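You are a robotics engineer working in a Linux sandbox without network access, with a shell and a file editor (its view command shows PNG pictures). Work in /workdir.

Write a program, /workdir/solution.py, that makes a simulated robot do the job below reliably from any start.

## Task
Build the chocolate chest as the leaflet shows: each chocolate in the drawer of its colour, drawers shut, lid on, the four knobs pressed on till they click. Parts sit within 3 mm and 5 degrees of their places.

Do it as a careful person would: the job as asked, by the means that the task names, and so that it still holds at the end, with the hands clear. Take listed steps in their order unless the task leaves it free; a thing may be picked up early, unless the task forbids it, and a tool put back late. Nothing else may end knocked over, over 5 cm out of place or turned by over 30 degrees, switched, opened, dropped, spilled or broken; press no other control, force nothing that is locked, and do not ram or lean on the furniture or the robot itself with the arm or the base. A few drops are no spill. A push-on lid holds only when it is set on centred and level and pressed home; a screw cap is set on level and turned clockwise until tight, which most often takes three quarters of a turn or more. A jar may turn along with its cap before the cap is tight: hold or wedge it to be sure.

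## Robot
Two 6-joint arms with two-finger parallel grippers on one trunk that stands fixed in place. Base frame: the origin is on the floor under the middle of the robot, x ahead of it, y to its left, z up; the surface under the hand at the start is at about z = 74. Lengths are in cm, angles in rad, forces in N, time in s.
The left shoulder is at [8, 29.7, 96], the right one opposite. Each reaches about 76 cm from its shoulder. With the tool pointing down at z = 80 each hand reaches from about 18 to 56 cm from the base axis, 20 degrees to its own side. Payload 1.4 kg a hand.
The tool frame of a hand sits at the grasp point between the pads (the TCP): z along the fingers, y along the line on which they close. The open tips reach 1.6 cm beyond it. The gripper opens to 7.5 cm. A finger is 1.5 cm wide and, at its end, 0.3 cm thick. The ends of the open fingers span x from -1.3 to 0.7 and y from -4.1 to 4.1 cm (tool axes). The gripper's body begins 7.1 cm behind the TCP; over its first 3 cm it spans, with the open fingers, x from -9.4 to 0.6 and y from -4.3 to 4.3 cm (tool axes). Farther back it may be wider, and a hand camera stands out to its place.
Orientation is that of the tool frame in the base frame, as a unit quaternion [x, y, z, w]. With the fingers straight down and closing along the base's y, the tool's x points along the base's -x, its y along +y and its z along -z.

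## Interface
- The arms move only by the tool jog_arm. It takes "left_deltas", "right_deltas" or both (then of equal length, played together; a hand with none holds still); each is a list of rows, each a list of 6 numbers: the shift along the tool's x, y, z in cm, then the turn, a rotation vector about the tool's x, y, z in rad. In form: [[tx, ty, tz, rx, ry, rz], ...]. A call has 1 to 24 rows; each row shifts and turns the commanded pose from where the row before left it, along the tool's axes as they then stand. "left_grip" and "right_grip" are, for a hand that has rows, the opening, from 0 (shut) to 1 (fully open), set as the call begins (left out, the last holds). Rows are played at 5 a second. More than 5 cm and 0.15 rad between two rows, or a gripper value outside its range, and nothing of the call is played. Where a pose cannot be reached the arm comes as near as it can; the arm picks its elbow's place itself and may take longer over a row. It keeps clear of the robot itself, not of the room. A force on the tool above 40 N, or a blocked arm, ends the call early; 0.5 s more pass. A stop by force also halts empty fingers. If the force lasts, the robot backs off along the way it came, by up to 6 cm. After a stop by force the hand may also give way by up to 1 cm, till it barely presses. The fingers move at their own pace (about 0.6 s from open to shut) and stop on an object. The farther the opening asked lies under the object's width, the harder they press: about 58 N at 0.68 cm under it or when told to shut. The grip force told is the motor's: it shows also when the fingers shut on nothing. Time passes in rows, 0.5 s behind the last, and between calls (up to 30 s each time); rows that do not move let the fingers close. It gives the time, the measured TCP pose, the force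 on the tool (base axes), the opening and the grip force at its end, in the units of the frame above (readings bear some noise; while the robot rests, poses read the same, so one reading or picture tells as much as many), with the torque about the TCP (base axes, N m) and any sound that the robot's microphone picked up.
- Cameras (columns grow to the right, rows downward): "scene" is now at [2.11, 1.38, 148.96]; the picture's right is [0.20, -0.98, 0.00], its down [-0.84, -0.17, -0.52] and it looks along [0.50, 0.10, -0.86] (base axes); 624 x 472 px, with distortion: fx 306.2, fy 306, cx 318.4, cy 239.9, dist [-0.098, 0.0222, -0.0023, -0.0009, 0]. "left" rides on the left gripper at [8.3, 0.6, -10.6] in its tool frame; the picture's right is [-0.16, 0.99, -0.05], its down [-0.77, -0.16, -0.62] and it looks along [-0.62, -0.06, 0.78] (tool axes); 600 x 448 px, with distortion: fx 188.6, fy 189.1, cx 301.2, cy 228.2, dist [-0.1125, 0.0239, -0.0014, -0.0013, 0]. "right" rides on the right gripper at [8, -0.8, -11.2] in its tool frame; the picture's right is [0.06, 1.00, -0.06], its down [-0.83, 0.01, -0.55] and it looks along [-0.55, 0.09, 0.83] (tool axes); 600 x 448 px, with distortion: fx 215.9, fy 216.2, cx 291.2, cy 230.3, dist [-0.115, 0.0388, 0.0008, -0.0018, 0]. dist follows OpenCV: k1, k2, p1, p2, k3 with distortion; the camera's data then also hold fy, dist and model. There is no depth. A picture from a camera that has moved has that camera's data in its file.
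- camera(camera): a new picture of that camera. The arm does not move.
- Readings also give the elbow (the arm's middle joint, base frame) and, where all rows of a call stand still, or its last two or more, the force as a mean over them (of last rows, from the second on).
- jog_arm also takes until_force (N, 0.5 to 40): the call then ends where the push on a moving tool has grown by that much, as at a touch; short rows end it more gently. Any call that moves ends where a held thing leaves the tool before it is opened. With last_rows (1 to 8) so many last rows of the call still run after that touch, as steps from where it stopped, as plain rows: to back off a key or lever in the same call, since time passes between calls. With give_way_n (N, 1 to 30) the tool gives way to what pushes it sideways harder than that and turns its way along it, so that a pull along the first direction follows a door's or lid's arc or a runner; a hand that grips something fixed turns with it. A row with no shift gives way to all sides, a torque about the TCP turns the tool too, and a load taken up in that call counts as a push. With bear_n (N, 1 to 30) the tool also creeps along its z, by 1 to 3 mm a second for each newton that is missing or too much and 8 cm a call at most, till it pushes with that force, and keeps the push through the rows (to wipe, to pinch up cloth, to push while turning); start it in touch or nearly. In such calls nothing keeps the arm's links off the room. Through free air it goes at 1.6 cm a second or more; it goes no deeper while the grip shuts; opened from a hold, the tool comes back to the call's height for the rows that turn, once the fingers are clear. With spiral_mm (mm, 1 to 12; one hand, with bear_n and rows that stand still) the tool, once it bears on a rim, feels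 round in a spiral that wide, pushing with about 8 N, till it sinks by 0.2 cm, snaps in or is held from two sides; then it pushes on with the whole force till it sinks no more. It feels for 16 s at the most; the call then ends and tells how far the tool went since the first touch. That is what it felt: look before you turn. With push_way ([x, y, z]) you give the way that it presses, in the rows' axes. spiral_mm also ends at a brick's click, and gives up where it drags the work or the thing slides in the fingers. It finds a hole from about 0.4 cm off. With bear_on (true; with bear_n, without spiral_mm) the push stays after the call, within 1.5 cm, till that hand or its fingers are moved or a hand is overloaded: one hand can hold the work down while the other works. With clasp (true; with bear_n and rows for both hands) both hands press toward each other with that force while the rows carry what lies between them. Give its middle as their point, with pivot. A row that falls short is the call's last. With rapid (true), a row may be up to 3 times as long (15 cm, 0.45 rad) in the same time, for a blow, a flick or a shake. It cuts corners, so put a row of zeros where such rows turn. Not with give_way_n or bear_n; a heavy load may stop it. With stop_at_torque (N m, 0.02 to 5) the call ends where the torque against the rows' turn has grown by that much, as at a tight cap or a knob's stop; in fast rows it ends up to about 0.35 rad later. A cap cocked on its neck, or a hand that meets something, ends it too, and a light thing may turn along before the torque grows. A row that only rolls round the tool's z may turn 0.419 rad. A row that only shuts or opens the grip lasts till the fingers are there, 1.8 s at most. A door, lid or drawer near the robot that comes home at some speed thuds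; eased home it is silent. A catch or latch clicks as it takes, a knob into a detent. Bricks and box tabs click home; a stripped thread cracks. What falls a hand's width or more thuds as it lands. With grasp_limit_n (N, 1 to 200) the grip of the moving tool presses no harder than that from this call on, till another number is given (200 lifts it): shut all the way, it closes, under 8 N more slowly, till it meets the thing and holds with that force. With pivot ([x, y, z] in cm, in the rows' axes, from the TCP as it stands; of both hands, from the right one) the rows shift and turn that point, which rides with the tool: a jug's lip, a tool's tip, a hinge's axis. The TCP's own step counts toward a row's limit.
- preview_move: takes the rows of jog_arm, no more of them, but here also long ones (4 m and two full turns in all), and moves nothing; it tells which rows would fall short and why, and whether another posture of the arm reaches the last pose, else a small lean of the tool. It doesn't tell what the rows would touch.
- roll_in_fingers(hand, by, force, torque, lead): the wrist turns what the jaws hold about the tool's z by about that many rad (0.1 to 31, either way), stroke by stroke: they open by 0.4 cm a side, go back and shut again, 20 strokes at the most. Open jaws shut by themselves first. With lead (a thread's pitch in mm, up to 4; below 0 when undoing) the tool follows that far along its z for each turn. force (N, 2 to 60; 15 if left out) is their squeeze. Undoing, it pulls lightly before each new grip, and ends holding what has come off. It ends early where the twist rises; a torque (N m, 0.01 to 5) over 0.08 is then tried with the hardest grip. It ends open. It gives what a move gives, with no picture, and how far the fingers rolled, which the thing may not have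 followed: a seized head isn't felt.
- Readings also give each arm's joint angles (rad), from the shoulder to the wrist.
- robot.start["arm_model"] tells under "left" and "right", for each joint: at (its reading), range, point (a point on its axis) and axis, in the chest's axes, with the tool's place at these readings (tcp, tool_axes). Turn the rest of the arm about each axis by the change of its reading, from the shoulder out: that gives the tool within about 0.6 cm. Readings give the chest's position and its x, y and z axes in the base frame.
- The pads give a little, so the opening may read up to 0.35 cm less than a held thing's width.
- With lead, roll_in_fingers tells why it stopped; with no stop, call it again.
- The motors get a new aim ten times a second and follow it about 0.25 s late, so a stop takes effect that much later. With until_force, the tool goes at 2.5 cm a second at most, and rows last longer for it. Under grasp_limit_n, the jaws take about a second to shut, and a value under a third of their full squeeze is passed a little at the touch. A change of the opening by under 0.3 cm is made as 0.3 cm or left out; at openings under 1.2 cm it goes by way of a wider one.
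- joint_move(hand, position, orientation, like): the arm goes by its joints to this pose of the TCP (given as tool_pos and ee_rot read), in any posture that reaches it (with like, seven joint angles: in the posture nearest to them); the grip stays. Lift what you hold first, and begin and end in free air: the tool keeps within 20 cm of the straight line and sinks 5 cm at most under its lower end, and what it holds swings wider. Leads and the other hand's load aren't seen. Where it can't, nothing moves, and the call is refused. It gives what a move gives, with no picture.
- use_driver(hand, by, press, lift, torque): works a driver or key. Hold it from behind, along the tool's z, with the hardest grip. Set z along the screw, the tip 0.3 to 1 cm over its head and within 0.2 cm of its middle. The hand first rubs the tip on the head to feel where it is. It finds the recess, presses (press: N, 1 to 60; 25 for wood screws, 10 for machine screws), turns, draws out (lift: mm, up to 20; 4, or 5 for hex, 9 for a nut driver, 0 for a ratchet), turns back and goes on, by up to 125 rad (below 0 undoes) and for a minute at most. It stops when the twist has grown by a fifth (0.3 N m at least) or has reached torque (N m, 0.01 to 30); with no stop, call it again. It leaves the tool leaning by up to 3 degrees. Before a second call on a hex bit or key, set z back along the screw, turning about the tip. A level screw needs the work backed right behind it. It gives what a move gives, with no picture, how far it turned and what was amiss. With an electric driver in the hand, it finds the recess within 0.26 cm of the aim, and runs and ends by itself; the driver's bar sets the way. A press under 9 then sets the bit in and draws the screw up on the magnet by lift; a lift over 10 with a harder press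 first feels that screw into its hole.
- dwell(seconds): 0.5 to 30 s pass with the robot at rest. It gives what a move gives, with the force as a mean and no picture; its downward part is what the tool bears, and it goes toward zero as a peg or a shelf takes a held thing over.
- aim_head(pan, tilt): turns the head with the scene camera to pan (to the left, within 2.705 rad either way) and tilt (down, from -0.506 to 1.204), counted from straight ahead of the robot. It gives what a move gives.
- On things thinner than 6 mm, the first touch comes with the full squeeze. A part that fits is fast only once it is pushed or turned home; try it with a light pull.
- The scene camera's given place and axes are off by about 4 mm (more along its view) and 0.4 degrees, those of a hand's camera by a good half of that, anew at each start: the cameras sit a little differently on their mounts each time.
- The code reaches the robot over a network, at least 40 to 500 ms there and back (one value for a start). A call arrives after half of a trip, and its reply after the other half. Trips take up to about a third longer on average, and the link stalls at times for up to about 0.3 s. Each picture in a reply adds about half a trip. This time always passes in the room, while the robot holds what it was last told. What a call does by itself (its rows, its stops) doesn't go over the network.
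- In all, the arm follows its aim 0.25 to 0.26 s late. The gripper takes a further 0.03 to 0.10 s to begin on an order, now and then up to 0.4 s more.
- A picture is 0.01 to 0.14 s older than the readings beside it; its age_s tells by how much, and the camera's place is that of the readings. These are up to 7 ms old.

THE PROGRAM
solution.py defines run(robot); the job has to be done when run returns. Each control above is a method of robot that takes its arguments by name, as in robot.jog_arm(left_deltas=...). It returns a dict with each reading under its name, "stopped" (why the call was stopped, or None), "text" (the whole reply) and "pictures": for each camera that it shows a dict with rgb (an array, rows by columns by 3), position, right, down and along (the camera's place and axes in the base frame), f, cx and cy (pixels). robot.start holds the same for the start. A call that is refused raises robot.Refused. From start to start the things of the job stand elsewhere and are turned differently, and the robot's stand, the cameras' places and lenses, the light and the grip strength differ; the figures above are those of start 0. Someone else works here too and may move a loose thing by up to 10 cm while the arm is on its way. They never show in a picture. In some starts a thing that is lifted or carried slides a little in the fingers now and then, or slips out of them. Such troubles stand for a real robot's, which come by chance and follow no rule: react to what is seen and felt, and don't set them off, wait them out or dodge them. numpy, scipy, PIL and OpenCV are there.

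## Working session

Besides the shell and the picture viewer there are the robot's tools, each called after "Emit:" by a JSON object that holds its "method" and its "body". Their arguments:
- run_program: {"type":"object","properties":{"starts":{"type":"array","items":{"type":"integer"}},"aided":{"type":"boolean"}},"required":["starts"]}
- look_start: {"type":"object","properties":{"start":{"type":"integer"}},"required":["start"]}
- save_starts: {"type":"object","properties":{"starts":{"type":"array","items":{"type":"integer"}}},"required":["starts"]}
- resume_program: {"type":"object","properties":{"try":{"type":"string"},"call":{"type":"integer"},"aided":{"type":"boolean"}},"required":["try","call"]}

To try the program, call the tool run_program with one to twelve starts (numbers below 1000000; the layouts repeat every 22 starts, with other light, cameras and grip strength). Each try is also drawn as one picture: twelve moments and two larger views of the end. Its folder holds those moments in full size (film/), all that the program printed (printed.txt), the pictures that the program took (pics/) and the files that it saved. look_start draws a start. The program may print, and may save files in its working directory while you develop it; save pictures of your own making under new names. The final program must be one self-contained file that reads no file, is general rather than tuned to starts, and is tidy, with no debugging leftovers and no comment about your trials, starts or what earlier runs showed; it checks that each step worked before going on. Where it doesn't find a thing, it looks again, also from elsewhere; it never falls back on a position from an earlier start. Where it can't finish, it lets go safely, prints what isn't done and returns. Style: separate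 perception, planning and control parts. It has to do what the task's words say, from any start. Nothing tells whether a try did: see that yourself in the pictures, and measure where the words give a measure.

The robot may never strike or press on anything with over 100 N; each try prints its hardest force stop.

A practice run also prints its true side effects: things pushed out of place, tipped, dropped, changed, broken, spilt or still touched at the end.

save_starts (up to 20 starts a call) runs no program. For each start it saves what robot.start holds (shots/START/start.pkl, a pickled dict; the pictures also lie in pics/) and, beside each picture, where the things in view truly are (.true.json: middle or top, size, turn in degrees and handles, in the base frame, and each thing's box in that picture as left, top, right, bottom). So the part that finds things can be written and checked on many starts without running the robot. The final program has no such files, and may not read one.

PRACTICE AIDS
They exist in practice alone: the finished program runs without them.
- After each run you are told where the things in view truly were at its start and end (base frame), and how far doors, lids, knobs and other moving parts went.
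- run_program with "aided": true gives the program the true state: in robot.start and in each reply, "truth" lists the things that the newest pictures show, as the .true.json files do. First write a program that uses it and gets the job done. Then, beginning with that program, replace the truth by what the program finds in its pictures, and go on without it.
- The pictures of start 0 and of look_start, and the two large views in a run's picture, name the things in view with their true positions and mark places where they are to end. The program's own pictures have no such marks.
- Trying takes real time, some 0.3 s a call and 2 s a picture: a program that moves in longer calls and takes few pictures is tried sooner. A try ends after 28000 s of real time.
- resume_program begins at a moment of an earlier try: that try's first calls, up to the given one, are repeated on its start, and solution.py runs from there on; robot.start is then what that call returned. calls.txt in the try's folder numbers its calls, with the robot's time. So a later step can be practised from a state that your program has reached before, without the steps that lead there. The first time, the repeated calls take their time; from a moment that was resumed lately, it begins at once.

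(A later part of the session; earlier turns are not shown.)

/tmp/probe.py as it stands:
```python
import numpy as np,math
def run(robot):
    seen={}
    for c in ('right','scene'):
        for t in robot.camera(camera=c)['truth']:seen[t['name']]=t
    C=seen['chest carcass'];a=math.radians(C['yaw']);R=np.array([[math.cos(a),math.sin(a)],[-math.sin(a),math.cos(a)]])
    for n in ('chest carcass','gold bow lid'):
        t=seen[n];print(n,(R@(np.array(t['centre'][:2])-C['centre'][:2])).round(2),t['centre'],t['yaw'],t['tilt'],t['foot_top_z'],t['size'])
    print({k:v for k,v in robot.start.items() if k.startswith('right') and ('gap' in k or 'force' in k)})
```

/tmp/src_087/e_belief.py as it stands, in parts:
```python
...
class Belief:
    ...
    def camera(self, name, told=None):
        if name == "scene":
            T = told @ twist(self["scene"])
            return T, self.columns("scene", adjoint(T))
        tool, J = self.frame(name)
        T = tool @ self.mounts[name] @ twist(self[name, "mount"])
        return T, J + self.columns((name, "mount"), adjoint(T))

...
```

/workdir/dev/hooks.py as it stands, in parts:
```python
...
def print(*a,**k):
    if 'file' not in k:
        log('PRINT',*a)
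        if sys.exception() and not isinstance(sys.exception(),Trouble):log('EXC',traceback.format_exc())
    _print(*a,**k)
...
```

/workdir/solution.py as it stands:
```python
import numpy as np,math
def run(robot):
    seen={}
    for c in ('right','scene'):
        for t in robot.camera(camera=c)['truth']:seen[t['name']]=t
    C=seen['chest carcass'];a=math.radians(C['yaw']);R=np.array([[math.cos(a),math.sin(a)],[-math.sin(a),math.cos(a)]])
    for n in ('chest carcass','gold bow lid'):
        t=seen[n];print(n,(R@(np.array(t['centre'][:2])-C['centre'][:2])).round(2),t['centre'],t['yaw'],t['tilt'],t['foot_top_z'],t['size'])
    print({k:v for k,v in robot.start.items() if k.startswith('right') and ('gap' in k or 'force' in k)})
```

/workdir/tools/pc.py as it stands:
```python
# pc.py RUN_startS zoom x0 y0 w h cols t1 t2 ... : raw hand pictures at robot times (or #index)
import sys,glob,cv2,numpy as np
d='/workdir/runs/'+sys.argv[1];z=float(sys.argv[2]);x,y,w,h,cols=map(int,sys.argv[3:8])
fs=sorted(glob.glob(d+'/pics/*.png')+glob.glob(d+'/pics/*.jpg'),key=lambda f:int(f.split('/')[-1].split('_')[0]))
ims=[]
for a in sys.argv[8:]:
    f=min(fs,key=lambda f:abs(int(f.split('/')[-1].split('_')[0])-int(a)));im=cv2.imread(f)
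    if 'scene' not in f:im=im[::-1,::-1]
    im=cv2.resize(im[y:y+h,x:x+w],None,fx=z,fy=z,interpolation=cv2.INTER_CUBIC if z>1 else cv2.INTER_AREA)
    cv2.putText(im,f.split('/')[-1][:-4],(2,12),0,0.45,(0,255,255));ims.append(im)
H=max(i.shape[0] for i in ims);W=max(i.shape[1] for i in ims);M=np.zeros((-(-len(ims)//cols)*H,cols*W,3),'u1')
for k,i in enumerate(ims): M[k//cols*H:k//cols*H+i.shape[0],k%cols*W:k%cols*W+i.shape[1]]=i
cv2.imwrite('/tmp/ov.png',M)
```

View /tmp/ov.png

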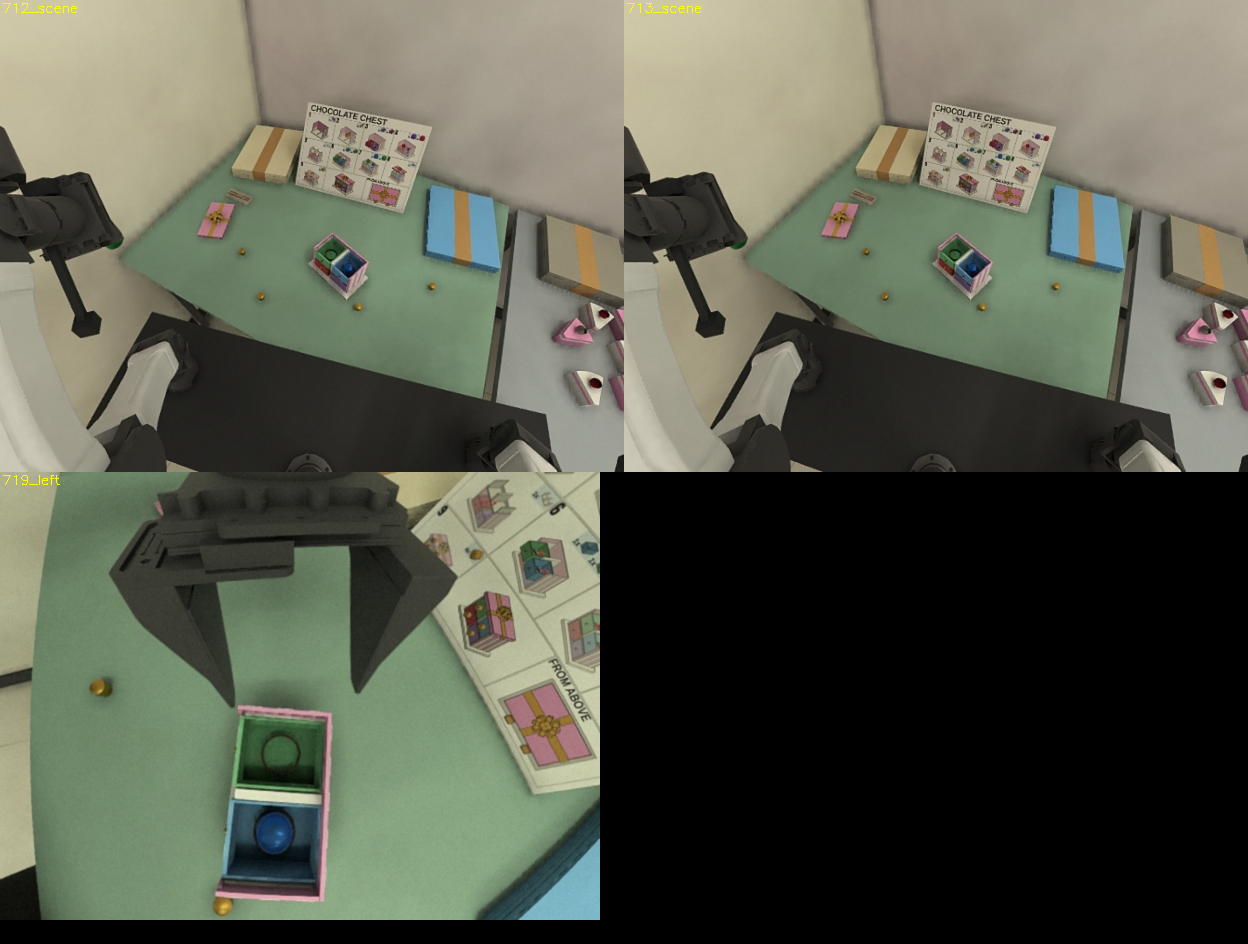

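```bash
cd /workdir; cat > /tmp/probe2.py <<'E'
def run(robot):
    print(robot.start['text']); print(robot.start['stopped'])
    for t in robot.camera(camera='left')['truth']:
        if 'green' in t['name']: print(t)
    r=robot.dwell(seconds=1.0); print(r['text'])
E
cp /tmp/probe2.py solution.py
```

```text
(no output)
```

Emit:
{"method": "resume_program", "body": {"try": "087_start510", "call": 653, "aided": true}}

```text
start 510: the program ran to its end; ended at 1145 s after 2 calls; force stops 0; side effects: green sweet is still touched; picture: runs/089_start510/film.png
truly, at the start (base frame, cm): chest carcass middle [52.6, 11.1, 79.3], turned -16.0 degrees; gold divider middle [64.7, 43.4, 77.1], turned -14.0 degrees; white shelf insert middle [32.1, 10.7, 76.6], turned -120.0 degrees; gold bow lid middle [52.7, 46.5, 76.3], turned 7.0 degrees; red paper drawer middle [52.1, 34.4, 76.3], turned -104.0 degrees; red foil chocolate middle [61.2, -14.8, 75.8], turned -151.0 degrees; purple paper drawer middle [65.9, 19.2, 76.3], turned -78.0 degrees; purple foil chocolate middle [56.0, -6.8, 75.8], turned -24.0 degrees; green paper drawer middle [66.7, 33.2, 76.3], turned -101.0 degrees; green foil chocolate middle [43.8, -13.5, 75.8], turned -85.0 degrees; blue paper drawer middle [51.3, 24.6, 76.3], turned -83.0 degrees; blue foil chocolate middle [50.5, -0.6, 75.8], turned -17.0 degrees; gold drawer knob middle [45.1, -24.2, 75.6], turned -68.0 degrees; gold drawer knob middle [33.7, -4.4, 75.6], turned -57.0 degrees; gold drawer knob middle [46.0, -3.6, 75.6], turned 4.0 degrees; gold drawer knob middle [42.6, 33.2, 75.6], turned 140.0 degrees
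truly, at the end (base frame, cm): chest carcass middle [43.6, 3.2, 79.3], turned -122.0 degrees; gold divider middle [43.8, 3.1, 77.3], turned -122.0 degrees; white shelf insert middle [43.8, 3.1, 81.1], turned -123.0 degrees; gold bow lid middle [52.7, 46.5, 76.3], turned 7.0 degrees; red paper drawer middle [45.2, 6.3, 77.2], turned -123.0 degrees; red foil chocolate middle [45.3, 6.2, 77.0], turned 152.0 degrees; purple paper drawer middle [41.6, 0.6, 77.2], turned -123.0 degrees; purple foil chocolate middle [41.9, 0.2, 77.0], turned -7.0 degrees; green paper drawer middle [45.3, 6.1, 81.2], turned -122.0 degrees; green foil chocolate middle [43.4, 17.5, 87.1], turned -56.0 degrees; blue paper drawer middle [41.7, 0.6, 81.2], turned -122.0 degrees; blue foil chocolate middle [42.0, 0.4, 81.0], turned 60.0 degrees; gold drawer knob middle [45.1, -24.2, 75.6], turned -68.0 degrees; gold drawer knob middle [33.7, -4.4, 75.6], turned -57.0 degrees; gold drawer knob middle [30.0, 22.5, 75.6], turned 35.0 degrees; gold drawer knob middle [42.6, 33.2, 75.6], turned 140.0 degrees
clock: 1142.6
left_tool_pos: [42.87, 17.33, 88.35]
left_ee_rot: [0.072, 0.929, 0.005, 0.364]
left_ft_force: [0.5, -0.4, -0.7]
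left_ft_torque: [0.01, 0.05, 0.01]
left_finger_gap: 2.77
left_grasp_force: 5.1
left_joint angles: [0.41, 0.115, 0.0, 2.243, 0.07, 1.805, 0.169]
left_elbow: [10.61, 27.98, 122.2]
right_tool_pos: [18.3, -39.13, 114.49]
right_ee_rot: [0.287, 0.872, -0.123, 0.377]
right_ft_force: [0.6, 0.8, 1.1]
right_ft_torque: [-0.01, -0.02, 0.03]
right_finger_gap: 3.2
right_grasp_force: 0.1
right_joint angles: [-0.649, -0.749, 0.0, 1.717, 1.358, 1.559, -0.009]
right_elbow: [-6.7, -20.31, 115.39]
left joints allow a turn about the tool's z of: [2.269, -1.92]
chest position: [0.0, -0.0, 95.99]
chest axes: [[1.0, 0.0, 0.0], [0.0, 1.0, 0.0], [0.0, 0.0, 1.0]]
head pan, tilt: [0.251, 0.951]
stopped in row 12 (left hand): the held thing left the tool; the commanded pose is now the measured one
stopped in row 12 (left hand): the held thing left the tool; the commanded pose is now the measured one
{'name': 'green paper drawer', 'centre': [45.3, 6.1, 81.2], 'size': [5.6, 3.4, 7.6], 'yaw': -122.0, 'tilt': 90, 'foot_top_z': [79.5, 82.9]}
{'name': 'green foil chocolate', 'centre': [43.4, 17.5, 87.1], 'size': [2.9, 2.9, 2.4], 'yaw': -56.0, 'tilt': 1, 'foot_top_z': [85.9, 88.3]}
clock: 1145.0
left_tool_pos: [42.86, 17.32, 88.32]
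left_ee_rot: [0.072, 0.929, 0.005, 0.363]
left_ft_force: [0.3, 0.3, -0.9]
left_mean force: [0.33, 0.05, -0.18]
left_ft_torque: [0.01, 0.03, 0.01]
left_finger_gap: 2.77
left_grasp_force: 6.0
left_joint angles: [0.412, 0.115, 0.0, 2.243, 0.07, 1.805, 0.171]
left_elbow: [10.61, 27.98, 122.2]
right_tool_pos: [18.34, -39.09, 114.5]
right_ee_rot: [0.287, 0.872, -0.122, 0.377]
right_ft_force: [-0.4, -0.2, 0.3]
right_mean force: [0.01, 0.14, 0.23]
right_ft_torque: [-0.05, 0.0, -0.01]
right_finger_gap: 3.2
right_grasp_force: 0.1
right_joint angles: [-0.648, -0.747, 0.0, 1.716, 1.358, 1.557, -0.007]
right_elbow: [-6.69, -20.41, 115.39]
chest position: [0.0, -0.0, 95.99]
chest axes: [[1.0, 0.0, 0.0], [0.0, 1.0, 0.0], [0.0, 0.0, 1.0]]
head pan, tilt: [0.251, 0.951]
```

```bash
cd /workdir; cp /tmp/probe.py solution.py; sed -n 150,470p src/h_planning.py
```

```text
                *pinches("ends", [(0, 0, 2.4)], Y, 6.42, 2.0, slopes, 1.5)]
    point, width, spare, slopes = {"lid": (2.15 * Z, 3.6, 3.4, (0, 15, 30, 42)),
                                   "chocolate": (1.6 * Z, 2.72, 1.8, (0, 10, 20, 30, 42)),
                                   "knob": (1.65 * Z, 1.7, 1.8, (-40, 0, 20, 35, 45))}[kind]
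    return [grasp for closing in [rot_z(k * math.pi / 12) @ X for k in range(12)] for grasp in (
        *pinches("round", [point], closing, width, spare, slopes),
        *pinches("round", [point], closing, width, spare, (48, 52, 54.5), short=0.2))]


@lru_cache(maxsize=None)
def turning_grasps(kind):
    """Grasps from all round, for parts that have fallen over."""
    around = [quarter + pitch for quarter in range(-180, 180, 90) for pitch in (0, 20, 40, 50, 70)]
    if kind == "carcass":
        sides = [(x, y, 8.0) for x in (-6.31, 6.31) for y in (-2.2, 0.5)]
        return [*pinches("wall", sides, X, 0.32, 2.5, around, 0.5),
                *pinches("wall", [(x, 3.66, 8.2) for x in (-2, 2)], Y, 0.32, 2.5, around, 0.5)]
    if kind == "drawer":
        return [*pinches("sides", [(0, y, 1.65) for y in (-2.0, 2.0)], X, 5.33, 2.0, around, 0.5),
                *pinches("sides", [(x, 2.0, 1.65) for x in (-2.45, 2.45)], Z, 3.29, 2.5, around, 1.0)]
    if kind == "shelf":
        return [*pinches("middle", [(0, y, 2.2) for y in (-2.0, 2.0)], X, 0.72, 2.5, around, 0.5),
                *pinches("ends", [(x, 0, 1.0) for x in (-5.9, 0, 5.9)], Y, 6.42, 2.0, around, 1.5)]
    if kind == "divider":
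        return [grasp for side in (1, -1)
                for grasp in pinches("edges", [(side * 0.95, y, 1.72) for y in (-2, 0, 2)], Z, 3.44,
                                     1.6, around, 1.0, press=-0.55 * side * X)
                if grasp.axes[0, 2] * side < -0.6]
    if kind == "lid":
        return []
    points, width, length = {"chocolate": ([Z], 2.72, 2.27),
                             "knob": ([1.25 * Z, 0.95 * Z], 1.7, 1.84)}[kind]
    return [grasp for short in (0.15, 0.5) for grasp in (
        *pinches("round", points, X, width, 2.2, around, 0.3 + short, short=short),
        *pinches("ends", [Z * length / 2], Z, length, 2.2, around, 2.0 + short, short=short))]


def lies_upright(belief, part):
    return tilt_of(belief.pose(part)) < 0.15


def lies_flat(belief, part):
    return part.kind == "divider" and abs(belief.pose(part)[2, 0]) > 0.95


def tool_in_part(grasp, scale):
    axes = grasp.lean @ grasp.axes
    return pose(grasp.point * scale - axes @ PAD_POINT, axes)


def settled(grasp):
    return SimpleNamespace(**{**vars(grasp), "lean": np.eye(3), "cost": 0.0})


def opening_for(grasp, scale, spare=None):
    return min(grasp.width * scale + (spare or grasp.spare), FULLY_OPEN)


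def backed_off(T, distance, way=None):
    return shifted(T, unit(Z - T[:3, 2] if way is None else way) * distance)


def is_hidden(target, eye, bodies):
    line = target + np.outer(np.arange(4, norm(eye - target), 0.25), unit(eye - target))
    line = np.c_[line, np.ones(len(line))].T
    return any((moved_planes(shape.planes, T, k) @ line).max(axis=1).min() < 0
               for shape, T, k in bodies if norm(apply(T, shape.middle * k) - target) > 2)


def grasp_cost(room, grasp, T, margin, spare=None, way=None):
    """How awkward a grasp is with the part at T; None if it cannot be made.

    The jaws stand `spare` wider than the part, and the hand comes and goes along `way`.
    """
    belief = room.belief
    tool = T @ tool_in_part(grasp, belief.scale)
    if tool[2, 2] > -0.45:
        return None
    at, before = (posture(belief, room.hand, U, margin) for U in (tool, backed_off(tool, 3, way)))
    if at is None or before is None:
        return None
    opening = opening_for(grasp, belief.scale, spare)
    if room.clearance(at, opening, limit=0.3) < 0.05:
        return None
    aside = room.around(belief.robot_bodies(room.hand, at, opening)[0], 0.6, table=False)
    above = room.clearance(before, opening, limit=0.6)
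    if above < 0.1:
        return None
    blind = is_hidden(T[:3, 3], (tool @ belief.mounts[room.hand])[:3, 3], [MOUNTING_BOARD])
    return (grasp.cost + max(posture_cost(at), posture_cost(before)) + 3 * (0.6 - min(aside, above))
            + 8 * max(0, abs(tool[2, 1]) - 0.25) + 20 * max(0, tool[2, 2] + 0.7) + 3 * blind)


class FreeGround:
    """The room that the table has for a part, apart from some points that are to stay clear."""

    def __init__(self, belief, part, table, keep_out):
        self.belief, self.part, self.table = belief, part, table
        others = [footprint(belief, p) for p in belief.located() if p.root() is not part]
        self.crowd = KDTree(np.vstack(others + [keep_out]))

    def room(self, points):
        return np.min([self.crowd.query(points)[0], inside(self.table, points) - 3,
                       WORK_DEPTH - points[:, 0]], axis=0)

    def spots(self):
        """Places for the part's middle, spread apart, the roomiest first."""
        spots = np.mgrid[24:57:2, -32:57:2].reshape(2, -1).T.astype(float)
        halves = (self.part.shape.high - self.part.shape.low)[:2] * self.belief.scale / 2
        room, chosen = self.room(spots), []
        merit = np.minimum(room - norm(halves), 6) - 0.08 * norm(spots - (36, 12), axis=1)
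        if self.part.parent in HANDS:
            merit -= 0.3 * np.maximum(norm(spots - ARM_BASE[self.part.parent][:2], axis=1) - 45, 0)
        for k in np.argsort(-merit):
            if room[k] > halves.min() + 1.2 and all(norm(spots[k] - spot) > 8 for spot in chosen):
                chosen.append(spots[k])
        return chosen[:7]

    def stations(self):
        """Poses (and their costs) in which the part can be let go."""
        belief, part = self.belief, self.part
        spots, turns, stations = self.spots(), [UPRIGHT], []
        if not lies_upright(belief, part):
            spots = spots[:3]
            turns = [UPRIGHT, rot_x(rad(14)), rot_x(rad(-14))] * (part.kind != "divider")
            turns += ON_THE_SIDE if part.is_round else TIPPED[part.kind]
        for R, spot, yaw in itertools.product(turns, spots, np.arange(12) * math.pi / 6):
            T = pose((*spot, belief.table), rot_z(yaw)) @ resting(part.shape, R, belief.scale)
            room = self.room(footprint(belief, part, T)).min()
            if room > 1.2:
                stations.append((T, 0.3 * max(0, 5 - room) + 0.5 * (R is not UPRIGHT)))
        return stations


def plan_transfer(belief, part, hands, end_cost, stations, avoid=()):
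    """The cheapest way to a grasp that `end_cost(hand, grasp)` accepts.

    The part may be set down at `stations` (pose, cost) on the way. Gives the first leg as
    (hand, grasp, station pose or None if that grasp is the last), or None.
    """
    grasps = upright_grasps(part.kind) + turning_grasps(part.kind) * (not lies_upright(belief, part))
    options = list(itertools.product(hands, grasps))
    tools = np.array([tool_in_part(grasp, belief.scale) for _, grasp in options])
    places = [(belief.pose(part), 0.0)] + list(stations)
    ending = np.array([np.inf if (c := end_cost(hand, settled(grasp))) is None else c
                       for hand, grasp in options])
    costs = np.full((len(places), len(options)), np.inf)
    checked, rooms = set(), {}

    def estimate(place):
        for k, ((hand, grasp), tool) in enumerate(zip(options, places[place][0] @ tools)):
            if tool[2, 2] < -0.45 and (q := posture(belief, hand, tool)) is not None:
                costs[place, k] = grasp.cost + posture_cost(q)

    def check(place, k):
        hand, grasp = options[k]
        if (place, hand) not in rooms:
            rooms[place, hand] = Room(belief, hand, {part: places[place][0]}, part.parent in HANDS)
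        cost = grasp_cost(rooms[place, hand], grasp, places[place][0], 0.14 if place else 0.05)
        failures = sum(h == hand and g is grasp for h, g in avoid)
        costs[place, k] = np.inf if cost is None else cost + 1.5 * failures
        checked.add((place, k))

    def cheapest():
        tolls = np.array([np.inf] + [4 + toll for _, toll in stations])[:, None]
        held, history = [costs[0]], []
        for _ in range(3):
            down = held[-1] + costs + tolls
            up = down.min(axis=1, keepdims=True) + costs
            history.append((down.argmin(axis=1), up.argmin(axis=0)))
            held.append(up.min(axis=0))
        total = np.array(held) + ending
        stops, k = np.unravel_index(total.argmin(), total.shape)
        steps = []
        for brought_by, taken_at in history[:stops][::-1]:
            place = taken_at[k]
            steps[:0] = [(place, brought_by[place]), (place, k)]
            k = brought_by[place]
        return total.min(), [(0, k)] + steps

    for batch in ([0], range(1, len(places))):
        for place in batch:
            estimate(place)
        total, steps = cheapest()
        while total < np.inf and not checked.issuperset(steps):
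            for step in set(steps) - checked:
                check(*step)
            total, steps = cheapest()
        if total < 4 + ending.min():
            break
    if total == np.inf:
        return None
    return *options[steps[0][1]], places[steps[1][0]][0] if len(steps) > 1 else None


def plan_pick(belief, part, *arguments):
    """Like plan_transfer; a round part on its head has no front, so it is tried in several turns."""
    for _ in range(6 if part.is_round and tilt_of(belief.pose(part)) > 3 else 0):
        if leg := plan_transfer(belief, part, *arguments):
            return leg
        part.local = part.local @ pose(R=rot_z(rad(75)))
    return plan_transfer(belief, part, *arguments)


STROKE_ANGLES = [*itertools.product((-90, -45, 0, 45, 90), (0, 20, 40), (0,)),
                 *itertools.product((-20, 0, 20), (60,), (-90, 90))]


def stroke_ways(belief, room, part):
    """The shifts over the table that bring a part into the open, with the room gained."""
    T, ways = shifted(belief.pose(part), 0.3 * Z), []
    for k, length in itertools.product(range(24), (6, 9.5)):
        way = rot_z(k * math.pi / 12) @ X * length
        gaps = [room.around((part.shape, shifted(T, way * share), belief.scale), 4, table=False)
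                for share in np.linspace(0, 1, 7)]
        if min(gaps) > min(gaps[0], 0.15) - 0.15:
            ways.append((way, gaps[-1] - 0.1 * length - 5 * (gaps[-1] < 0.6)))
    return ways


def plan_stroke(belief, part):
    """How shut fingertips can draw a part into the open: the hand, and its first and last pose.

    They bear on a plate that lies flat, and push any other part from behind.
    """
    T, scale, choices = belief.pose(part), belief.scale, []
    skin, middle = apply(T, part.shape.skin * scale), apply(T, part.shape.middle * scale)
    rooms = {hand: Room(belief, hand, {part: None}, False) for hand in HANDS}
    for hand, (way, gain) in itertools.product(HANDS, stroke_ways(belief, rooms["left"], part)):
        touch = middle + (0.55 * Z if lies_flat(belief, part)
                          else unit(way) * (((skin - middle) @ unit(way)).min() - 1.2))
        for turn, pitch, roll in np.radians(STROKE_ANGLES):
            azimuth = math.atan2(*(middle - ARM_BASE[hand])[1::-1])
            R = tool_axes(azimuth + turn, pitch) @ rot_z(roll)
            tools = [pose(touch + way * k / 3 - R[:, 2] * FINGER_TIP, R) for k in range(4)]
            postures = [posture(belief, hand, tool) for tool in tools]
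            if all(q is not None for q in postures):
                cost = 0.3 * norm(tools[-1][:2, 3] - (38, 10)) - gain + posture_cost(postures[0])
                choices.append((cost, hand, tools, postures))
    for _, hand, tools, postures in sorted(choices, key=lambda choice: choice[0]):
        if (all(rooms[hand].clearance(q, 0) > 0.1 for q in postures)
                and Room(belief, hand, None, False).clearance(postures[0], 0) > -0.1):
            return hand, tools[0], tools[-1]
    return None


def plan_tipping(belief, hand, drawer, spots):
    """Postures that turn a held drawer over above one of some spots, as low as the hand allows."""
    room, load = Room(belief, hand, {drawer: None}, False), [(drawer.shape, drawer.local)]
    middle, choices = apply(drawer.local, drawer.shape.middle), []

    def lowest(spot, angles):
        pitch, side, roll = np.radians(angles)
        R = rot_y(-pitch) @ rot_x(side) @ rot_z(roll) @ TOOL_DOWN
        span = spot - ARM_BASE[hand][:2]
        aside = (R @ (middle - WRIST_IN_TOOL))[1] / norm(span)
        R = rot_z(math.atan2(span[1], span[0]) - math.asin(np.clip(aside, -1, 1))) @ R
        for height in np.arange(5, 13, 0.7):
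            q = inverse(hand, pose(np.append(spot, belief.table + height) - R @ middle, R), 0.02)
            if q is not None and room.clearance(q, belief.arms[hand].gap, load) > 0.9:
                return height + 20 * (R @ drawer.local[:3, 2])[2], q
        return np.inf, None

    for spot, pitch, side in itertools.product(spots, (-20, 0, 20), (-1, 1)):
        angles = pitch, 85 * side, -(90 + pitch) * side
        costs, way = zip(*(lowest(spot, step) for step in np.linspace((40, 0, 0), angles, 9)))
        if max(costs) < np.inf:
            choices.append((costs[-1], list(way)))
    return min(choices, key=lambda choice: choice[0], default=(0, None))[1]


def plan_view(belief, hand, target, distance, unlike=(), room_needed=3.0, along=None):
    """A posture from which the hand's camera sees a point, if wanted roughly along a line."""
    room, mount = Room(belief, hand), belief.mounts[hand]
    azimuth = math.atan2(*(target - ARM_BASE[hand])[1::-1])
    choices = []
    for turn, pitch, slant in itertools.product(range(-100, 101, 25), (-20, 0, 20, 40, 55), (8, 22)):
        R = tool_axes(azimuth + rad(turn), rad(pitch))
        sight = R @ rot_y(-rad(slant)) @ Z
        q = posture(belief, hand, pose(target - sight * distance - R @ mount[:3, 3], R), 0.1)
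        if q is not None and sight[2] < -0.45:
            sameness = sum(math.exp(-norm(q[3:] - seen[3:]) ** 2 / 0.6) for seen in unlike)
            askew = 0 if along is None else 1 - abs(sight @ along)
            choices.append((posture_cost(q) + 0.2 * norm(q - belief.arms[hand].q) + 3 * sameness
                            + 5 * askew, q, sight))
    for _, q, sight in sorted(choices, key=lambda choice: choice[0]):
        if (not is_hidden(target, target - sight * distance, room.bodies)
                and room.clearance(q, FULLY_OPEN, limit=room_needed + 0.1) > room_needed):
            return q
    return None


def work_zone(home, scale):
    """Points that cover the ground needed under and in front of the chest."""
    spots = np.mgrid[-8.25:8.3:1.5, -13:5.1:1, 0:1].reshape(3, -1).T
    return apply(home, spots * scale)[:, :2]


def footprint(belief, part, T=None):
    return apply(belief.pose(part) if T is None else T, part.shape.skin[::7] * belief.scale)[:, :2]


def in_the_way(belief, carcass, home, margin=2.0):
    zone = work_zone(home, belief.scale)
    return [part for part in belief.located() if part is not carcass and part.parent is None
            and norm(footprint(belief, part)[:, None] - zone, axis=2).min() < margin]


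def plan_home(belief, carcass, table):
    """Where to build: within reach of both hands, the open front toward the left shoulder."""
    choices = []
    for reach, bearing in itertools.product((45, 46.5, 48), np.radians(range(-48, -22, 3))):
        spot = ARM_BASE["left"] * (1, 1, 0) + rot_z(bearing)[:, 0] * reach + Z * belief.table
        home = pose(spot, rot_z(bearing - QUARTER))
        camera_x = apply(home, (3.1, -25, 0))[0]
        cost = (sum(9 if part.kind == "stand" else 1 for part in in_the_way(belief, carcass, home))
                + 0.1 * abs(reach - 45) + 0.3 * max(0, norm((spot - ARM_BASE["right"])[:2]) - 46)
                + 2 * max(0, 20.5 - camera_x)
                + max(0, 3 - inside(table, footprint(belief, carcass, home)).min()))
        choices.append((cost, home))
    return min(choices, key=lambda choice: choice[0])[1]
```

Emit:
{"method": "resume_program", "body": {"try": "087_start501", "call": 664, "aided": true}}

```text
start 501: the program ran to its end; ended at 1104 s after 2 calls; force stops 0; side effects: chest lid broken; chest lid is still touched; picture: runs/090_start501/film.png
truly, at the start (base frame, cm): chest carcass middle [41.7, 21.4, 77.2], turned -100.0 degrees; gold divider middle [53.8, 59.6, 75.2], turned 5.0 degrees; white shelf insert middle [28.5, 60.0, 74.8], turned 145.0 degrees; gold bow lid middle [46.2, -4.3, 74.5], turned -53.0 degrees; green paper drawer middle [54.5, 40.3, 74.5], turned -107.0 degrees; green foil chocolate middle [42.4, 7.9, 74.1], turned 39.0 degrees; blue paper drawer middle [44.3, 41.9, 74.5], turned -122.0 degrees; blue foil chocolate middle [57.9, 12.0, 74.1], turned 99.0 degrees; purple paper drawer middle [52.0, 50.4, 74.5], turned -66.0 degrees; purple foil chocolate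 middle [53.0, 13.5, 74.1], turned -36.0 degrees; red paper drawer middle [42.2, 50.5, 74.5], turned -60.0 degrees; red foil chocolate middle [61.8, 15.9, 74.1], turned 51.0 degrees; gold drawer knob middle [58.7, 6.7, 73.9], turned 140.0 degrees; gold drawer knob middle [61.8, 26.5, 73.9], turned -156.0 degrees; gold drawer knob middle [60.7, 22.1, 73.9], turned 38.0 degrees; gold drawer knob middle [56.2, 33.2, 73.9], turned 172.0 degrees
truly, at the end (base frame, cm): chest carcass middle [42.9, -3.0, 77.2], turned -132.0 degrees; gold divider middle [43.0, -3.1, 75.4], turned -132.0 degrees; white shelf insert middle [43.0, -3.1, 78.7], turned 48.0 degrees; gold bow lid middle [42.9, -3.6, 82.8], turned -132.0 degrees; green paper drawer middle [44.6, -0.8, 75.3], turned -132.0 degrees; green foil chocolate middle [44.7, -0.9, 75.1], turned -55.0 degrees; blue paper drawer middle [40.9, -5.0, 75.3], turned -132.0 degrees; purple paper drawer middle [44.6, -0.6, 78.8], turned -132.0 degrees; purple foil chocolate middle [44.7, -0.7, 78.6], turned 25.0 degrees; red paper drawer middle [40.9, -5.0, 78.8], turned -132.0 degrees; gold drawer knob middle [58.7, 6.7, 73.9], turned 140.0 degrees; gold drawer knob middle [61.8, 26.5, 73.9], turned -156.0 degrees; gold drawer knob middle [60.7, 22.1, 73.9], turned 38.0 degrees; gold drawer knob middle [56.2, 33.2, 73.9], turned 172.0 degrees; blue card pack middle [83.3, -9.9, 74.5], turned -74.0 degrees
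chest carcass [0. 0.] [42.9, -3.0, 77.2] -132.0 0 [73.0, 81.3] [13.8, 8.5, 8.3]
gold bow lid [0.45 0.4 ] [42.9, -3.6, 82.8] -132.0 4 [80.9, 84.8] [12.6, 7.4, 2.9]
{'right_ft_force': [0.5, -1.5, 0.1], 'right_finger_gap': 3.13, 'right_grasp_force': 58.8}
```

```bash
cd /workdir; ls runs/087_start501/pics | grep -v json | sort -n | head -50 | tr '\n' ' '; echo; sed -n 1,100p runs/087_start501/calls.txt | awk '{printf "%s:%s:%s ", $1,$2,substr($4,1,3)}'; grep -n '"lid"' -A12 src/c_models.py | head -60
```

```text
000_left.png 000_right.png 000_scene.png 008_scene.png 010_scene.png 014_left.png 018_left.png 021_left.png 025_left.png 029_left.png 036_right.png 040_right.png 044_right.png 048_right.png 051_right.png 057_scene.png 062_right.png 064_right.png 069_right.png 073_right.png 083_right.png 093_left.png 095_left.png 102_left.png 108_left.png 114_left.png 119_left.png 124_left.png 130_left.png 135_left.png 144_left.png 150_left.png 152_left.png 159_left.png 165_left.png 166_left.png 170_right.png 176_left.png 182_left.png 184_left.png 186_left.png 188_left.png 191_left.png 193_left.png 196_right.png 203_left.png 206_left.png 212_left.png 214_left.png 216_left.png 
1:1.0:joi 2:2.0:joi 3:5.1:jog 4:10.4:jog 5:11.9:aim 6:12.3:cam 7:14.1:aim 8:14.4:cam 9:18.3:joi 10:22.2:jog 11:22.6:cam 12:24.0:joi 13:27.5:jog 14:27.9:cam 15:29.4:joi 16:32.5:jog 17:32.8:cam 18:34.2:joi 19:37.3:jog 20:37.7:cam 21:39.2:joi 22:42.1:jog 23:42.5:cam 24:44.0:joi 25:48.5:jog 26:49.6:joi 27:54.9:jog 28:55.2:cam 29:56.9:joi 30:59.9:jog 31:60.3:cam 32:61.8:joi 33:65.2:jog 34:65.5:cam 35:67.0:joi 36:71.1:jog 37:71.5:cam 38:72.9:joi 39:76.0:jog 40:76.3:cam 41:77.7:joi 42:83.5:jog 43:85.0:jog 44:85.4:cam 45:89.8:joi 46:95.5:jog 47:97.6:jog 48:98.0:cam 49:100.0:jog 50:100.4:cam 51:102.6:jog 52:103.9:jog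 53:106.0:jog 54:106.4:cam 55:107.9:joi 56:110.0:jog 57:110.4:cam 58:112.2:jog 59:114.1:jog 60:116.1:jog 61:117.9:jog 62:119.4:jog 63:120.7:jog 64:122.6:jog 65:122.9:cam 66:125.7:joi 67:131.7:jog 68:133.9:jog 69:135.0:joi 70:136.3:jog 71:141.6:jog 72:143.1:jog 73:143.4:cam 74:145.4:jog 75:145.7:cam 76:147.9:jog 77:149.0:jog 78:150.3:jog 79:151.8:jog 80:153.9:jog 81:154.3:cam 82:155.7:joi 83:157.2:jog 84:159.3:jog 85:161.2:jog 86:161.6:cam 87:163.4:jog 88:164.9:jog 89:166.2:jog 90:168.1:jog 91:168.4:cam 92:170.1:joi 93:171.8:jog 94:173.8:jog 95:175.3:jog 96:175.7:cam 97:177.2:jog 98:178.2:jog 99:179.7:jog 100:180.1:cam 65:    return Shape({"carcass": carcass_solids, "shelf": shelf_solids, "lid": lid_solids,
66-                  "stand": stand_solids}[kind]())
67-
68-
69:MAIN_COLOUR = {"carcass": "pink", "lid": "pink", "shelf": "white"}
70-BACK_WALL = 3.83
71-STAND_FLOOR = 0.65
72-MAT = 0.09
73-PEG = pose((0, -3.385, 1.69), rot_x(math.pi / 2))
74-CUP = pose((0, 0.06, 0.3))
75-CUP_DEPTH = 0.71
76-SEATS = {"divider": pose((0, 0.18, 0.79)), "shelf": pose((0, 0.18, 4.24)),
77:         "lid": pose((0, 0.22, 8.2))}
78-BAYS = [pose((x, 0.08, z)) for z in (0.79, 4.5) for x in (-3.13, 3.13)]
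79-
80-# The ways in which a part can lie on the table other than upright.
81-UPRIGHT = np.eye(3)
82-TIPPED = {"carcass": [rot_x(rad(-95.5)), rot_x(rad(98.5)), rot_y(rad(97)), rot_y(rad(-97))],
83-          "drawer": [rot_x(-QUARTER), rot_y(QUARTER), rot_y(-QUARTER), rot_y(math.pi)],
84-          "shelf": [rot_x(QUARTER), rot_y(QUARTER), rot_x(math.pi)],
85-          "divider": [rot_y(QUARTER)],
86-          "chocolate": [rot_x(QUARTER), rot_x(math.pi)],
87-          "knob": [rot_x(QUARTER), rot_x(math.pi)],
88:          "lid": [], "stand": []}
89-
90-# The robot. A finger is given by cuts across it: z, its span in x, and its thickness at both edges.
91-
92-PAD_MIDDLE = -0.05
93-FINGER_TIP = 1.6
94-FINGER_CUTS = ((FINGER_TIP, -0.62, 0.5, 0.2, 0.26), (-1.2, -2.6, 0.55, 0.45, 0.82),
95-               (-4.8, -5.6, 0.6, 1.6, 2.33), (-7.1, -9.2, 0.6, 2.4, 2.5))
96-
97-
98-def finger_solids(gap, side):
99-    rings = [[(x, PAD_MIDDLE + side * (gap / 2 + y), z)
100-              for x, thick in ((x0, t0), (x1, t1)) for y in (0, thick)]
```

Emit:
{"method": "resume_program", "body": {"try": "087_start501", "call": 65, "aided": true}}

```text
start 501: the program ran to its end; ended at 124 s after 2 calls; force stops 0; side effects: chest lid broken; picture: runs/091_start501/film.png
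truly, at the start (base frame, cm): chest carcass middle [41.7, 21.4, 77.2], turned -100.0 degrees; gold divider middle [53.8, 59.6, 75.2], turned 5.0 degrees; white shelf insert middle [28.5, 60.0, 74.8], turned 145.0 degrees; gold bow lid middle [46.2, -4.3, 74.5], turned -53.0 degrees; green paper drawer middle [54.5, 40.3, 74.5], turned -107.0 degrees; green foil chocolate middle [42.4, 7.9, 74.1], turned 39.0 degrees; blue paper drawer middle [44.3, 41.9, 74.5], turned -122.0 degrees; blue foil chocolate middle [57.9, 12.0, 74.1], turned 99.0 degrees; purple paper drawer middle [52.0, 50.4, 74.5], turned -66.0 degrees; purple foil chocolate middle [53.0, 13.5, 74.1], turned -36.0 degrees; red paper drawer middle [42.2, 50.5, 74.5], turned -60.0 degrees; red foil chocolate middle [61.8, 15.9, 74.1], turned 51.0 degrees; gold drawer knob middle [58.7, 6.7, 73.9], turned 140.0 degrees; gold drawer knob middle [61.8, 26.5, 73.9], turned -156.0 degrees; gold drawer knob middle [60.7, 22.1, 73.9], turned 38.0 degrees; gold drawer knob middle [56.2, 33.2, 73.9], turned 172.0 degrees
truly, at the end (base frame, cm): chest carcass middle [41.7, 21.4, 77.2], turned -100.0 degrees; gold divider middle [53.8, 59.6, 75.2], turned 5.0 degrees; white shelf insert middle [28.5, 60.0, 74.8], turned 145.0 degrees; gold bow lid middle [55.1, -13.0, 74.5], turned -60.0 degrees; green paper drawer middle [54.5, 40.3, 74.5], turned -107.0 degrees; green foil chocolate middle [42.4, 7.9, 74.1], turned 39.0 degrees; blue paper drawer middle [44.3, 41.9, 74.5], turned -122.0 degrees; blue foil chocolate middle [57.9, 12.0, 74.1], turned 99.0 degrees; purple paper drawer middle [52.0, 50.4, 74.5], turned -66.0 degrees; purple foil chocolate middle [53.0, 13.5, 74.1], turned -36.0 degrees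; red paper drawer middle [42.2, 50.5, 74.5], turned -60.0 degrees; red foil chocolate middle [61.8, 15.9, 74.1], turned 51.0 degrees; gold drawer knob middle [58.7, 6.7, 73.9], turned 140.0 degrees; gold drawer knob middle [61.8, 26.5, 73.9], turned -156.0 degrees; gold drawer knob middle [60.7, 22.1, 73.9], turned 38.0 degrees; gold drawer knob middle [56.2, 33.2, 73.9], turned 172.0 degrees
chest carcass [0. 0.] [41.7, 21.4, 77.2] -100.0 0 [73.0, 81.3] [13.8, 8.5, 8.3]
gold bow lid [31.55 19.17] [55.1, -13.0, 74.5] -60.0 0 [73.0, 76.0] [12.6, 7.4, 2.9]
{'right_ft_force': [0.0, -0.8, -0.9], 'right_finger_gap': 6.32, 'right_grasp_force': 0.1}
```

```bash
cd /workdir; sed -n 630,680p runs/087_start501/calls.txt | awk '{printf "%s:%s:%s ", $1,$2,substr($4,1,3)}'; echo; sed -n 1,64p src/c_models.py
```

```text
630:1046.1:cam 631:1048.1:jog 632:1048.4:cam 633:1050.4:jog 634:1052.3:jog 635:1052.6:cam 636:1054.4:joi 637:1060.1:jog 638:1062.2:jog 639:1062.6:cam 640:1065.1:joi 641:1071.0:jog 642:1072.7:jog 643:1073.0:cam 644:1075.3:jog 645:1075.6:cam 646:1078.1:jog 647:1079.5:jog 648:1081.6:jog 649:1082.0:cam 650:1083.6:joi 651:1085.1:jog 652:1088.2:jog 653:1089.7:jog 654:1090.1:cam 655:1090.9:cam 656:1093.2:jog 657:1095.1:jog 658:1095.4:cam 659:1097.6:jog 660:1098.0:cam 661:1100.1:jog 662:1100.5:cam 663:1102.5:jog 664:1102.8:cam 665:1105.4:jog 666:1105.7:cam 667:1107.7:jog 668:1108.0:cam 669:1110.2:jog 670:1110.6:cam 671:1112.3:jog 672:1112.7:cam 673:1114.9:jog 674:1115.2:cam 675:1117.2:jog 676:1117.5:cam 677:1120.1:jog 678:1120.5:cam 679:1122.3:jog 680:1124.2:jog 


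# The parts at scale 1. Each has its origin in the middle of its foot and its front toward -y.

def carcass_solids():
    side, wall, front, back, floor, rail, ledge, top = 6.15, 6.47, -3.38, 3.5, 0.79, 1.45, 4.24, 9.04
    solids = [box("white", (-7.49, 7.49), (-4.62, 4.62), (0, floor)),
              box("pink", (-wall, wall), (back, 3.82), (floor, top)),
              box("white", (-0.39, 0.39), (front, -3.14), (floor, rail))]
    for s in (-1, 1):
        solids += [box("pink", (s * side, s * wall), (front, back), (floor, top)),
                   box("white", (s * 5.9, s * side), (front, back), (floor, ledge), traced=False),
                   box("pink", (s * 5.93, s * side), (front, -3.13), (ledge, 8.6), traced=False),
                   box("white", (s * 0.18, s * 0.39), (-3.14, back), (floor, rail)),
                   box("white", (s * 0.18, s * 0.39), (2.7, back), (rail, ledge))]
        solids += [box("white", (s * wall, s * (wall + 0.015)), (y, y + 1.25), (floor, top - 0.01))
                   for y in -2.79 + 2.367 * np.arange(3)]
    return solids + [box("white", (x, x + 1.25), (3.82, 3.835), (floor, top - 0.01))
                     for x in -5.56 + 2.467 * np.arange(5)]


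def drawer_solids(colour):
    return [box(colour, (-2.666, 2.666), (-3.385, -3.065), (0, 3.29)),
            box(colour, (-2.666, 2.666), (3.185, 3.385), (0, 3.29)),
            box(colour, (-2.666, -2.46), (-3.065, 3.185), (0, 3.29)),
            box(colour, (2.46, 2.666), (-3.065, 3.185), (0, 3.29)),
            box(colour, (-2.46, 2.46), (-3.065, 3.185), (0, 0.3), traced=False),
            turned("gold", [(0.2, 0), (0.2, 0.25), (0.2, 0.5)], PEG),
            turned(colour, [(1.73, 0.3), (1.73, 1.01)], pose((0, 0.06, 0)), traced=False)]


def shelf_solids():
    return [box("white", (-6.08, 6.08), (-3.21, 3.21), (0, 0.26)),
            box("white", (-0.36, 0.36), (-3.21, 3.21), (0.26, 3.8)),
            box("white", (-6.08, -5.87), (-3.21, 3.21), (0.26, 3.8)),
            box("white", (5.87, 6.08), (-3.21, 3.21), (0.26, 3.8))]


def lid_solids():
    return [box("pink", (-6.86, 6.86), (-4.0, 4.0), (0, 1.1)),
            box("gold", (-6.87, 6.87), (-0.7, 0.7), (0, 1.11)),
            box("gold", (-0.7, 0.7), (-4.01, 4.01), (0, 1.11)),
            turned("gold", [(2.2, 1.1), (2.2, 2.2), (1.5, 3.1)], traced=False)]


def stand_solids():
    return [box("wood", (-2.0, 2.0), (-4.5, 4.5), (MAT, STAND_FLOOR)),
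            box("wood", (-0.5, -0.2), (-3.8, 3.8), (STAND_FLOOR, 1.8), traced=False),
            box("wood", (0.2, 0.5), (-3.8, 3.8), (STAND_FLOOR, 1.8), traced=False)]


@lru_cache(maxsize=None)
def shape_of(kind, flavour=None):
    if kind == "drawer":
        return Shape(drawer_solids(flavour))
    if kind == "chocolate":
        return Shape([turned(flavour, [(1.33, 0), (1.36, 0.75), (1.36, 1.5), (1.19, 1.89),
                                       (0.76, 2.17), (0.1, 2.27)])])
    if kind == "knob":
        return Shape([turned("gold", [(0.73, 0), (0.733, 0.43), (0.73, 0.86)]),
                      turned("gold", [(0.85, 0.86), (0.853, 1.27), (0.85, 1.68), (0.47, 1.79),
                                      (0.05, 1.84)])])
    if kind == "divider":
        return Shape([box("gold", (-0.14, 0.14), (-3.22, 3.22), (0, 3.44))])
```

Emit:
{"method": "resume_program", "body": {"try": "087_start501", "call": 52, "aided": true}}

```text
start 501: the program ran to its end; ended at 105 s after 2 calls; force stops 0; side effects: chest lid broken; chest lid is still touched; picture: runs/092_start501/film.png
truly, at the start (base frame, cm): chest carcass middle [41.7, 21.4, 77.2], turned -100.0 degrees; gold divider middle [53.8, 59.6, 75.2], turned 5.0 degrees; white shelf insert middle [28.5, 60.0, 74.8], turned 145.0 degrees; gold bow lid middle [46.2, -4.3, 74.5], turned -53.0 degrees; green paper drawer middle [54.5, 40.3, 74.5], turned -107.0 degrees; green foil chocolate middle [42.4, 7.9, 74.1], turned 39.0 degrees; blue paper drawer middle [44.3, 41.9, 74.5], turned -122.0 degrees; blue foil chocolate middle [57.9, 12.0, 74.1], turned 99.0 degrees; purple paper drawer middle [52.0, 50.4, 74.5], turned -66.0 degrees; purple foil chocolate middle [53.0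, 13.5, 74.1], turned -36.0 degrees; red paper drawer middle [42.2, 50.5, 74.5], turned -60.0 degrees; red foil chocolate middle [61.8, 15.9, 74.1], turned 51.0 degrees; gold drawer knob middle [58.7, 6.7, 73.9], turned 140.0 degrees; gold drawer knob middle [61.8, 26.5, 73.9], turned -156.0 degrees; gold drawer knob middle [60.7, 22.1, 73.9], turned 38.0 degrees; gold drawer knob middle [56.2, 33.2, 73.9], turned 172.0 degrees
truly, at the end (base frame, cm): chest carcass middle [41.7, 21.4, 77.2], turned -100.0 degrees; gold divider middle [53.8, 59.6, 75.2], turned 5.0 degrees; white shelf insert middle [28.5, 60.0, 74.8], turned 145.0 degrees; gold bow lid middle [46.2, -4.2, 74.5], turned -53.0 degrees; green paper drawer middle [54.5, 40.3, 74.5], turned -107.0 degrees; green foil chocolate middle [42.4, 7.9, 74.1], turned 39.0 degrees; blue paper drawer middle [44.3, 41.9, 74.5], turned -122.0 degrees; blue foil chocolate middle [57.9, 12.0, 74.1], turned 99.0 degrees; purple paper drawer middle [52.0, 50.4, 74.5], turned -66.0 degrees; purple foil chocolate middle [53.0, 13.5, 74.1], turned -36.0 degrees; red paper drawer middle [42.2, 50.5, 74.5], turned -60.0 degrees; red foil chocolate middle [61.8, 15.9, 74.1], turned 51.0 degrees; gold drawer knob middle [58.7, 6.7, 73.9], turned 140.0 degrees; gold drawer knob middle [61.8, 26.5, 73.9], turned -156.0 degrees; gold drawer knob middle [60.7, 22.1, 73.9], turned 38.0 degrees; gold drawer knob middle [56.2, 33.2, 73.9], turned 172.0 degrees
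chest carcass [0. 0.] [41.7, 21.4, 77.2] -100.0 0 [73.0, 81.3] [13.8, 8.5, 8.3]
gold bow lid [24.43  8.88] [46.2, -4.2, 74.5] -53.0 0 [73.0, 76.0] [12.6, 7.4, 2.9]
{'right_ft_force': [0.0, -0.5, -0.5], 'right_mean force': [0.01, -0.48, 0.79], 'right_finger_gap': 2.96, 'right_grasp_force': 58.6}
```

```bash
cd /workdir; python3 tools/pc.py 087_start501 1.2 100 60 400 330 2 62 64 69 73
```

```text
(no output)
```

View /tmp/ov.png

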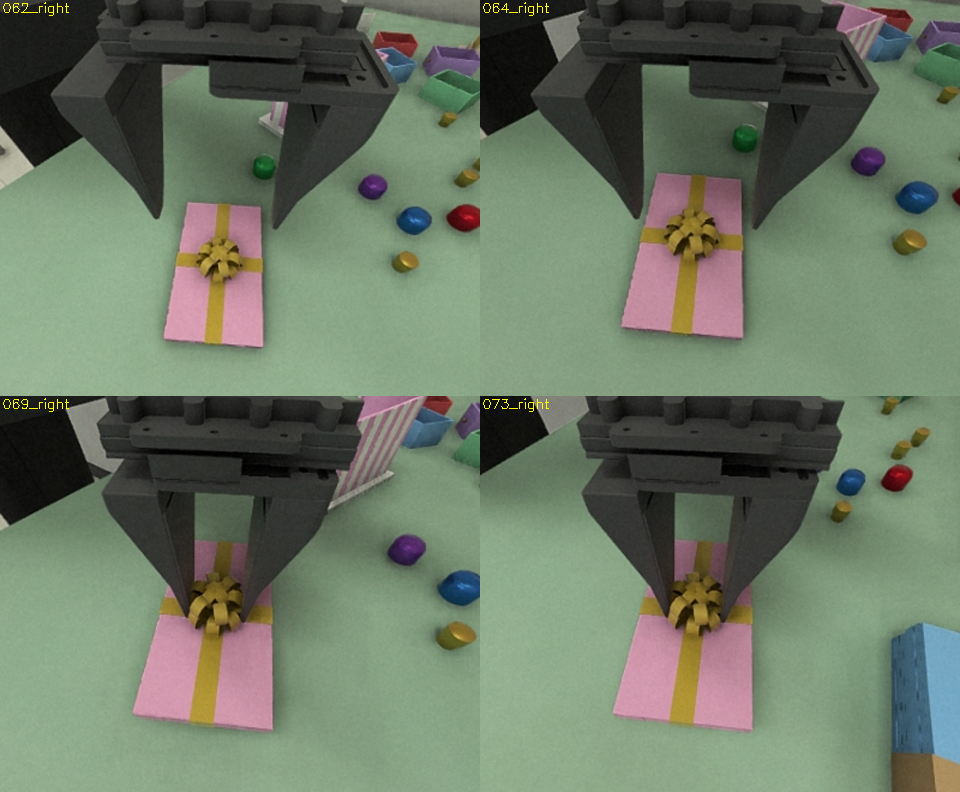

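```bash
cd /workdir; cat > solution.py <<'E'
def run(robot):
    for lim in (10,20,30,40):
        r=robot.jog_arm(right_deltas=[[0]*6],right_grip=0,grasp_limit_n=lim)
        print(lim,r['right_finger_gap'],r['right_grasp_force'],[l for l in r['text'].splitlines() if 'heard' in l])
        r=robot.jog_arm(right_deltas=[[0]*6],right_grip=0.85)
E
```

```text
(no output)
```

Emit:
{"method": "resume_program", "body": {"try": "087_start501", "call": 51, "aided": true}}

```text
start 501: the program ran to its end; ended at 119 s after 8 calls; force stops 0; side effects: chest lid is still touched; picture: runs/093_start501/film.png
truly, at the start (base frame, cm): chest carcass middle [41.7, 21.4, 77.2], turned -100.0 degrees; gold divider middle [53.8, 59.6, 75.2], turned 5.0 degrees; white shelf insert middle [28.5, 60.0, 74.8], turned 145.0 degrees; gold bow lid middle [46.2, -4.3, 74.5], turned -53.0 degrees; green paper drawer middle [54.5, 40.3, 74.5], turned -107.0 degrees; green foil chocolate middle [42.4, 7.9, 74.1], turned 39.0 degrees; blue paper drawer middle [44.3, 41.9, 74.5], turned -122.0 degrees; blue foil chocolate middle [57.9, 12.0, 74.1], turned 99.0 degrees; purple paper drawer middle [52.0, 50.4, 74.5], turned -66.0 degrees; purple foil chocolate middle [53.0, 13.5, 74.1], turned -36.0 degrees; red paper drawer middle [42.2, 50.5, 74.5], turned -60.0 degrees; red foil chocolate middle [61.8, 15.9, 74.1], turned 51.0 degrees; gold drawer knob middle [58.7, 6.7, 73.9], turned 140.0 degrees; gold drawer knob middle [61.8, 26.5, 73.9], turned -156.0 degrees; gold drawer knob middle [60.7, 22.1, 73.9], turned 38.0 degrees; gold drawer knob middle [56.2, 33.2, 73.9], turned 172.0 degrees
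truly, at the end (base frame, cm): chest carcass middle [41.7, 21.4, 77.2], turned -100.0 degrees; gold divider middle [53.8, 59.6, 75.2], turned 5.0 degrees; white shelf insert middle [28.5, 60.0, 74.8], turned 145.0 degrees; gold bow lid middle [46.3, -4.3, 74.5], turned -55.0 degrees; green paper drawer middle [54.5, 40.3, 74.5], turned -107.0 degrees; green foil chocolate middle [42.4, 7.9, 74.1], turned 39.0 degrees; blue paper drawer middle [44.3, 41.9, 74.5], turned -122.0 degrees; blue foil chocolate middle [57.9, 12.0, 74.1], turned 99.0 degrees; purple paper drawer middle [52.0, 50.4, 74.5], turned -66.0 degrees; purple foil chocolate middle [53.0, 13.5, 74.1], turned -36.0 degrees; red paper drawer middle [42.2, 50.5, 74.5], turned -60.0 degrees; red foil chocolate middle [61.8, 15.9, 74.1], turned 51.0 degrees; gold drawer knob middle [58.7, 6.7, 73.9], turned 140.0 degrees; gold drawer knob middle [61.8, 26.5, 73.9], turned -156.0 degrees; gold drawer knob middle [60.7, 22.1, 73.9], turned 38.0 degrees; gold drawer knob middle [56.2, 33.2, 73.9], turned 172.0 degrees
10 3.26 9.3 []
20 3.23 17.3 []
30 3.2 27.7 []
40 3.2 35.6 []
```

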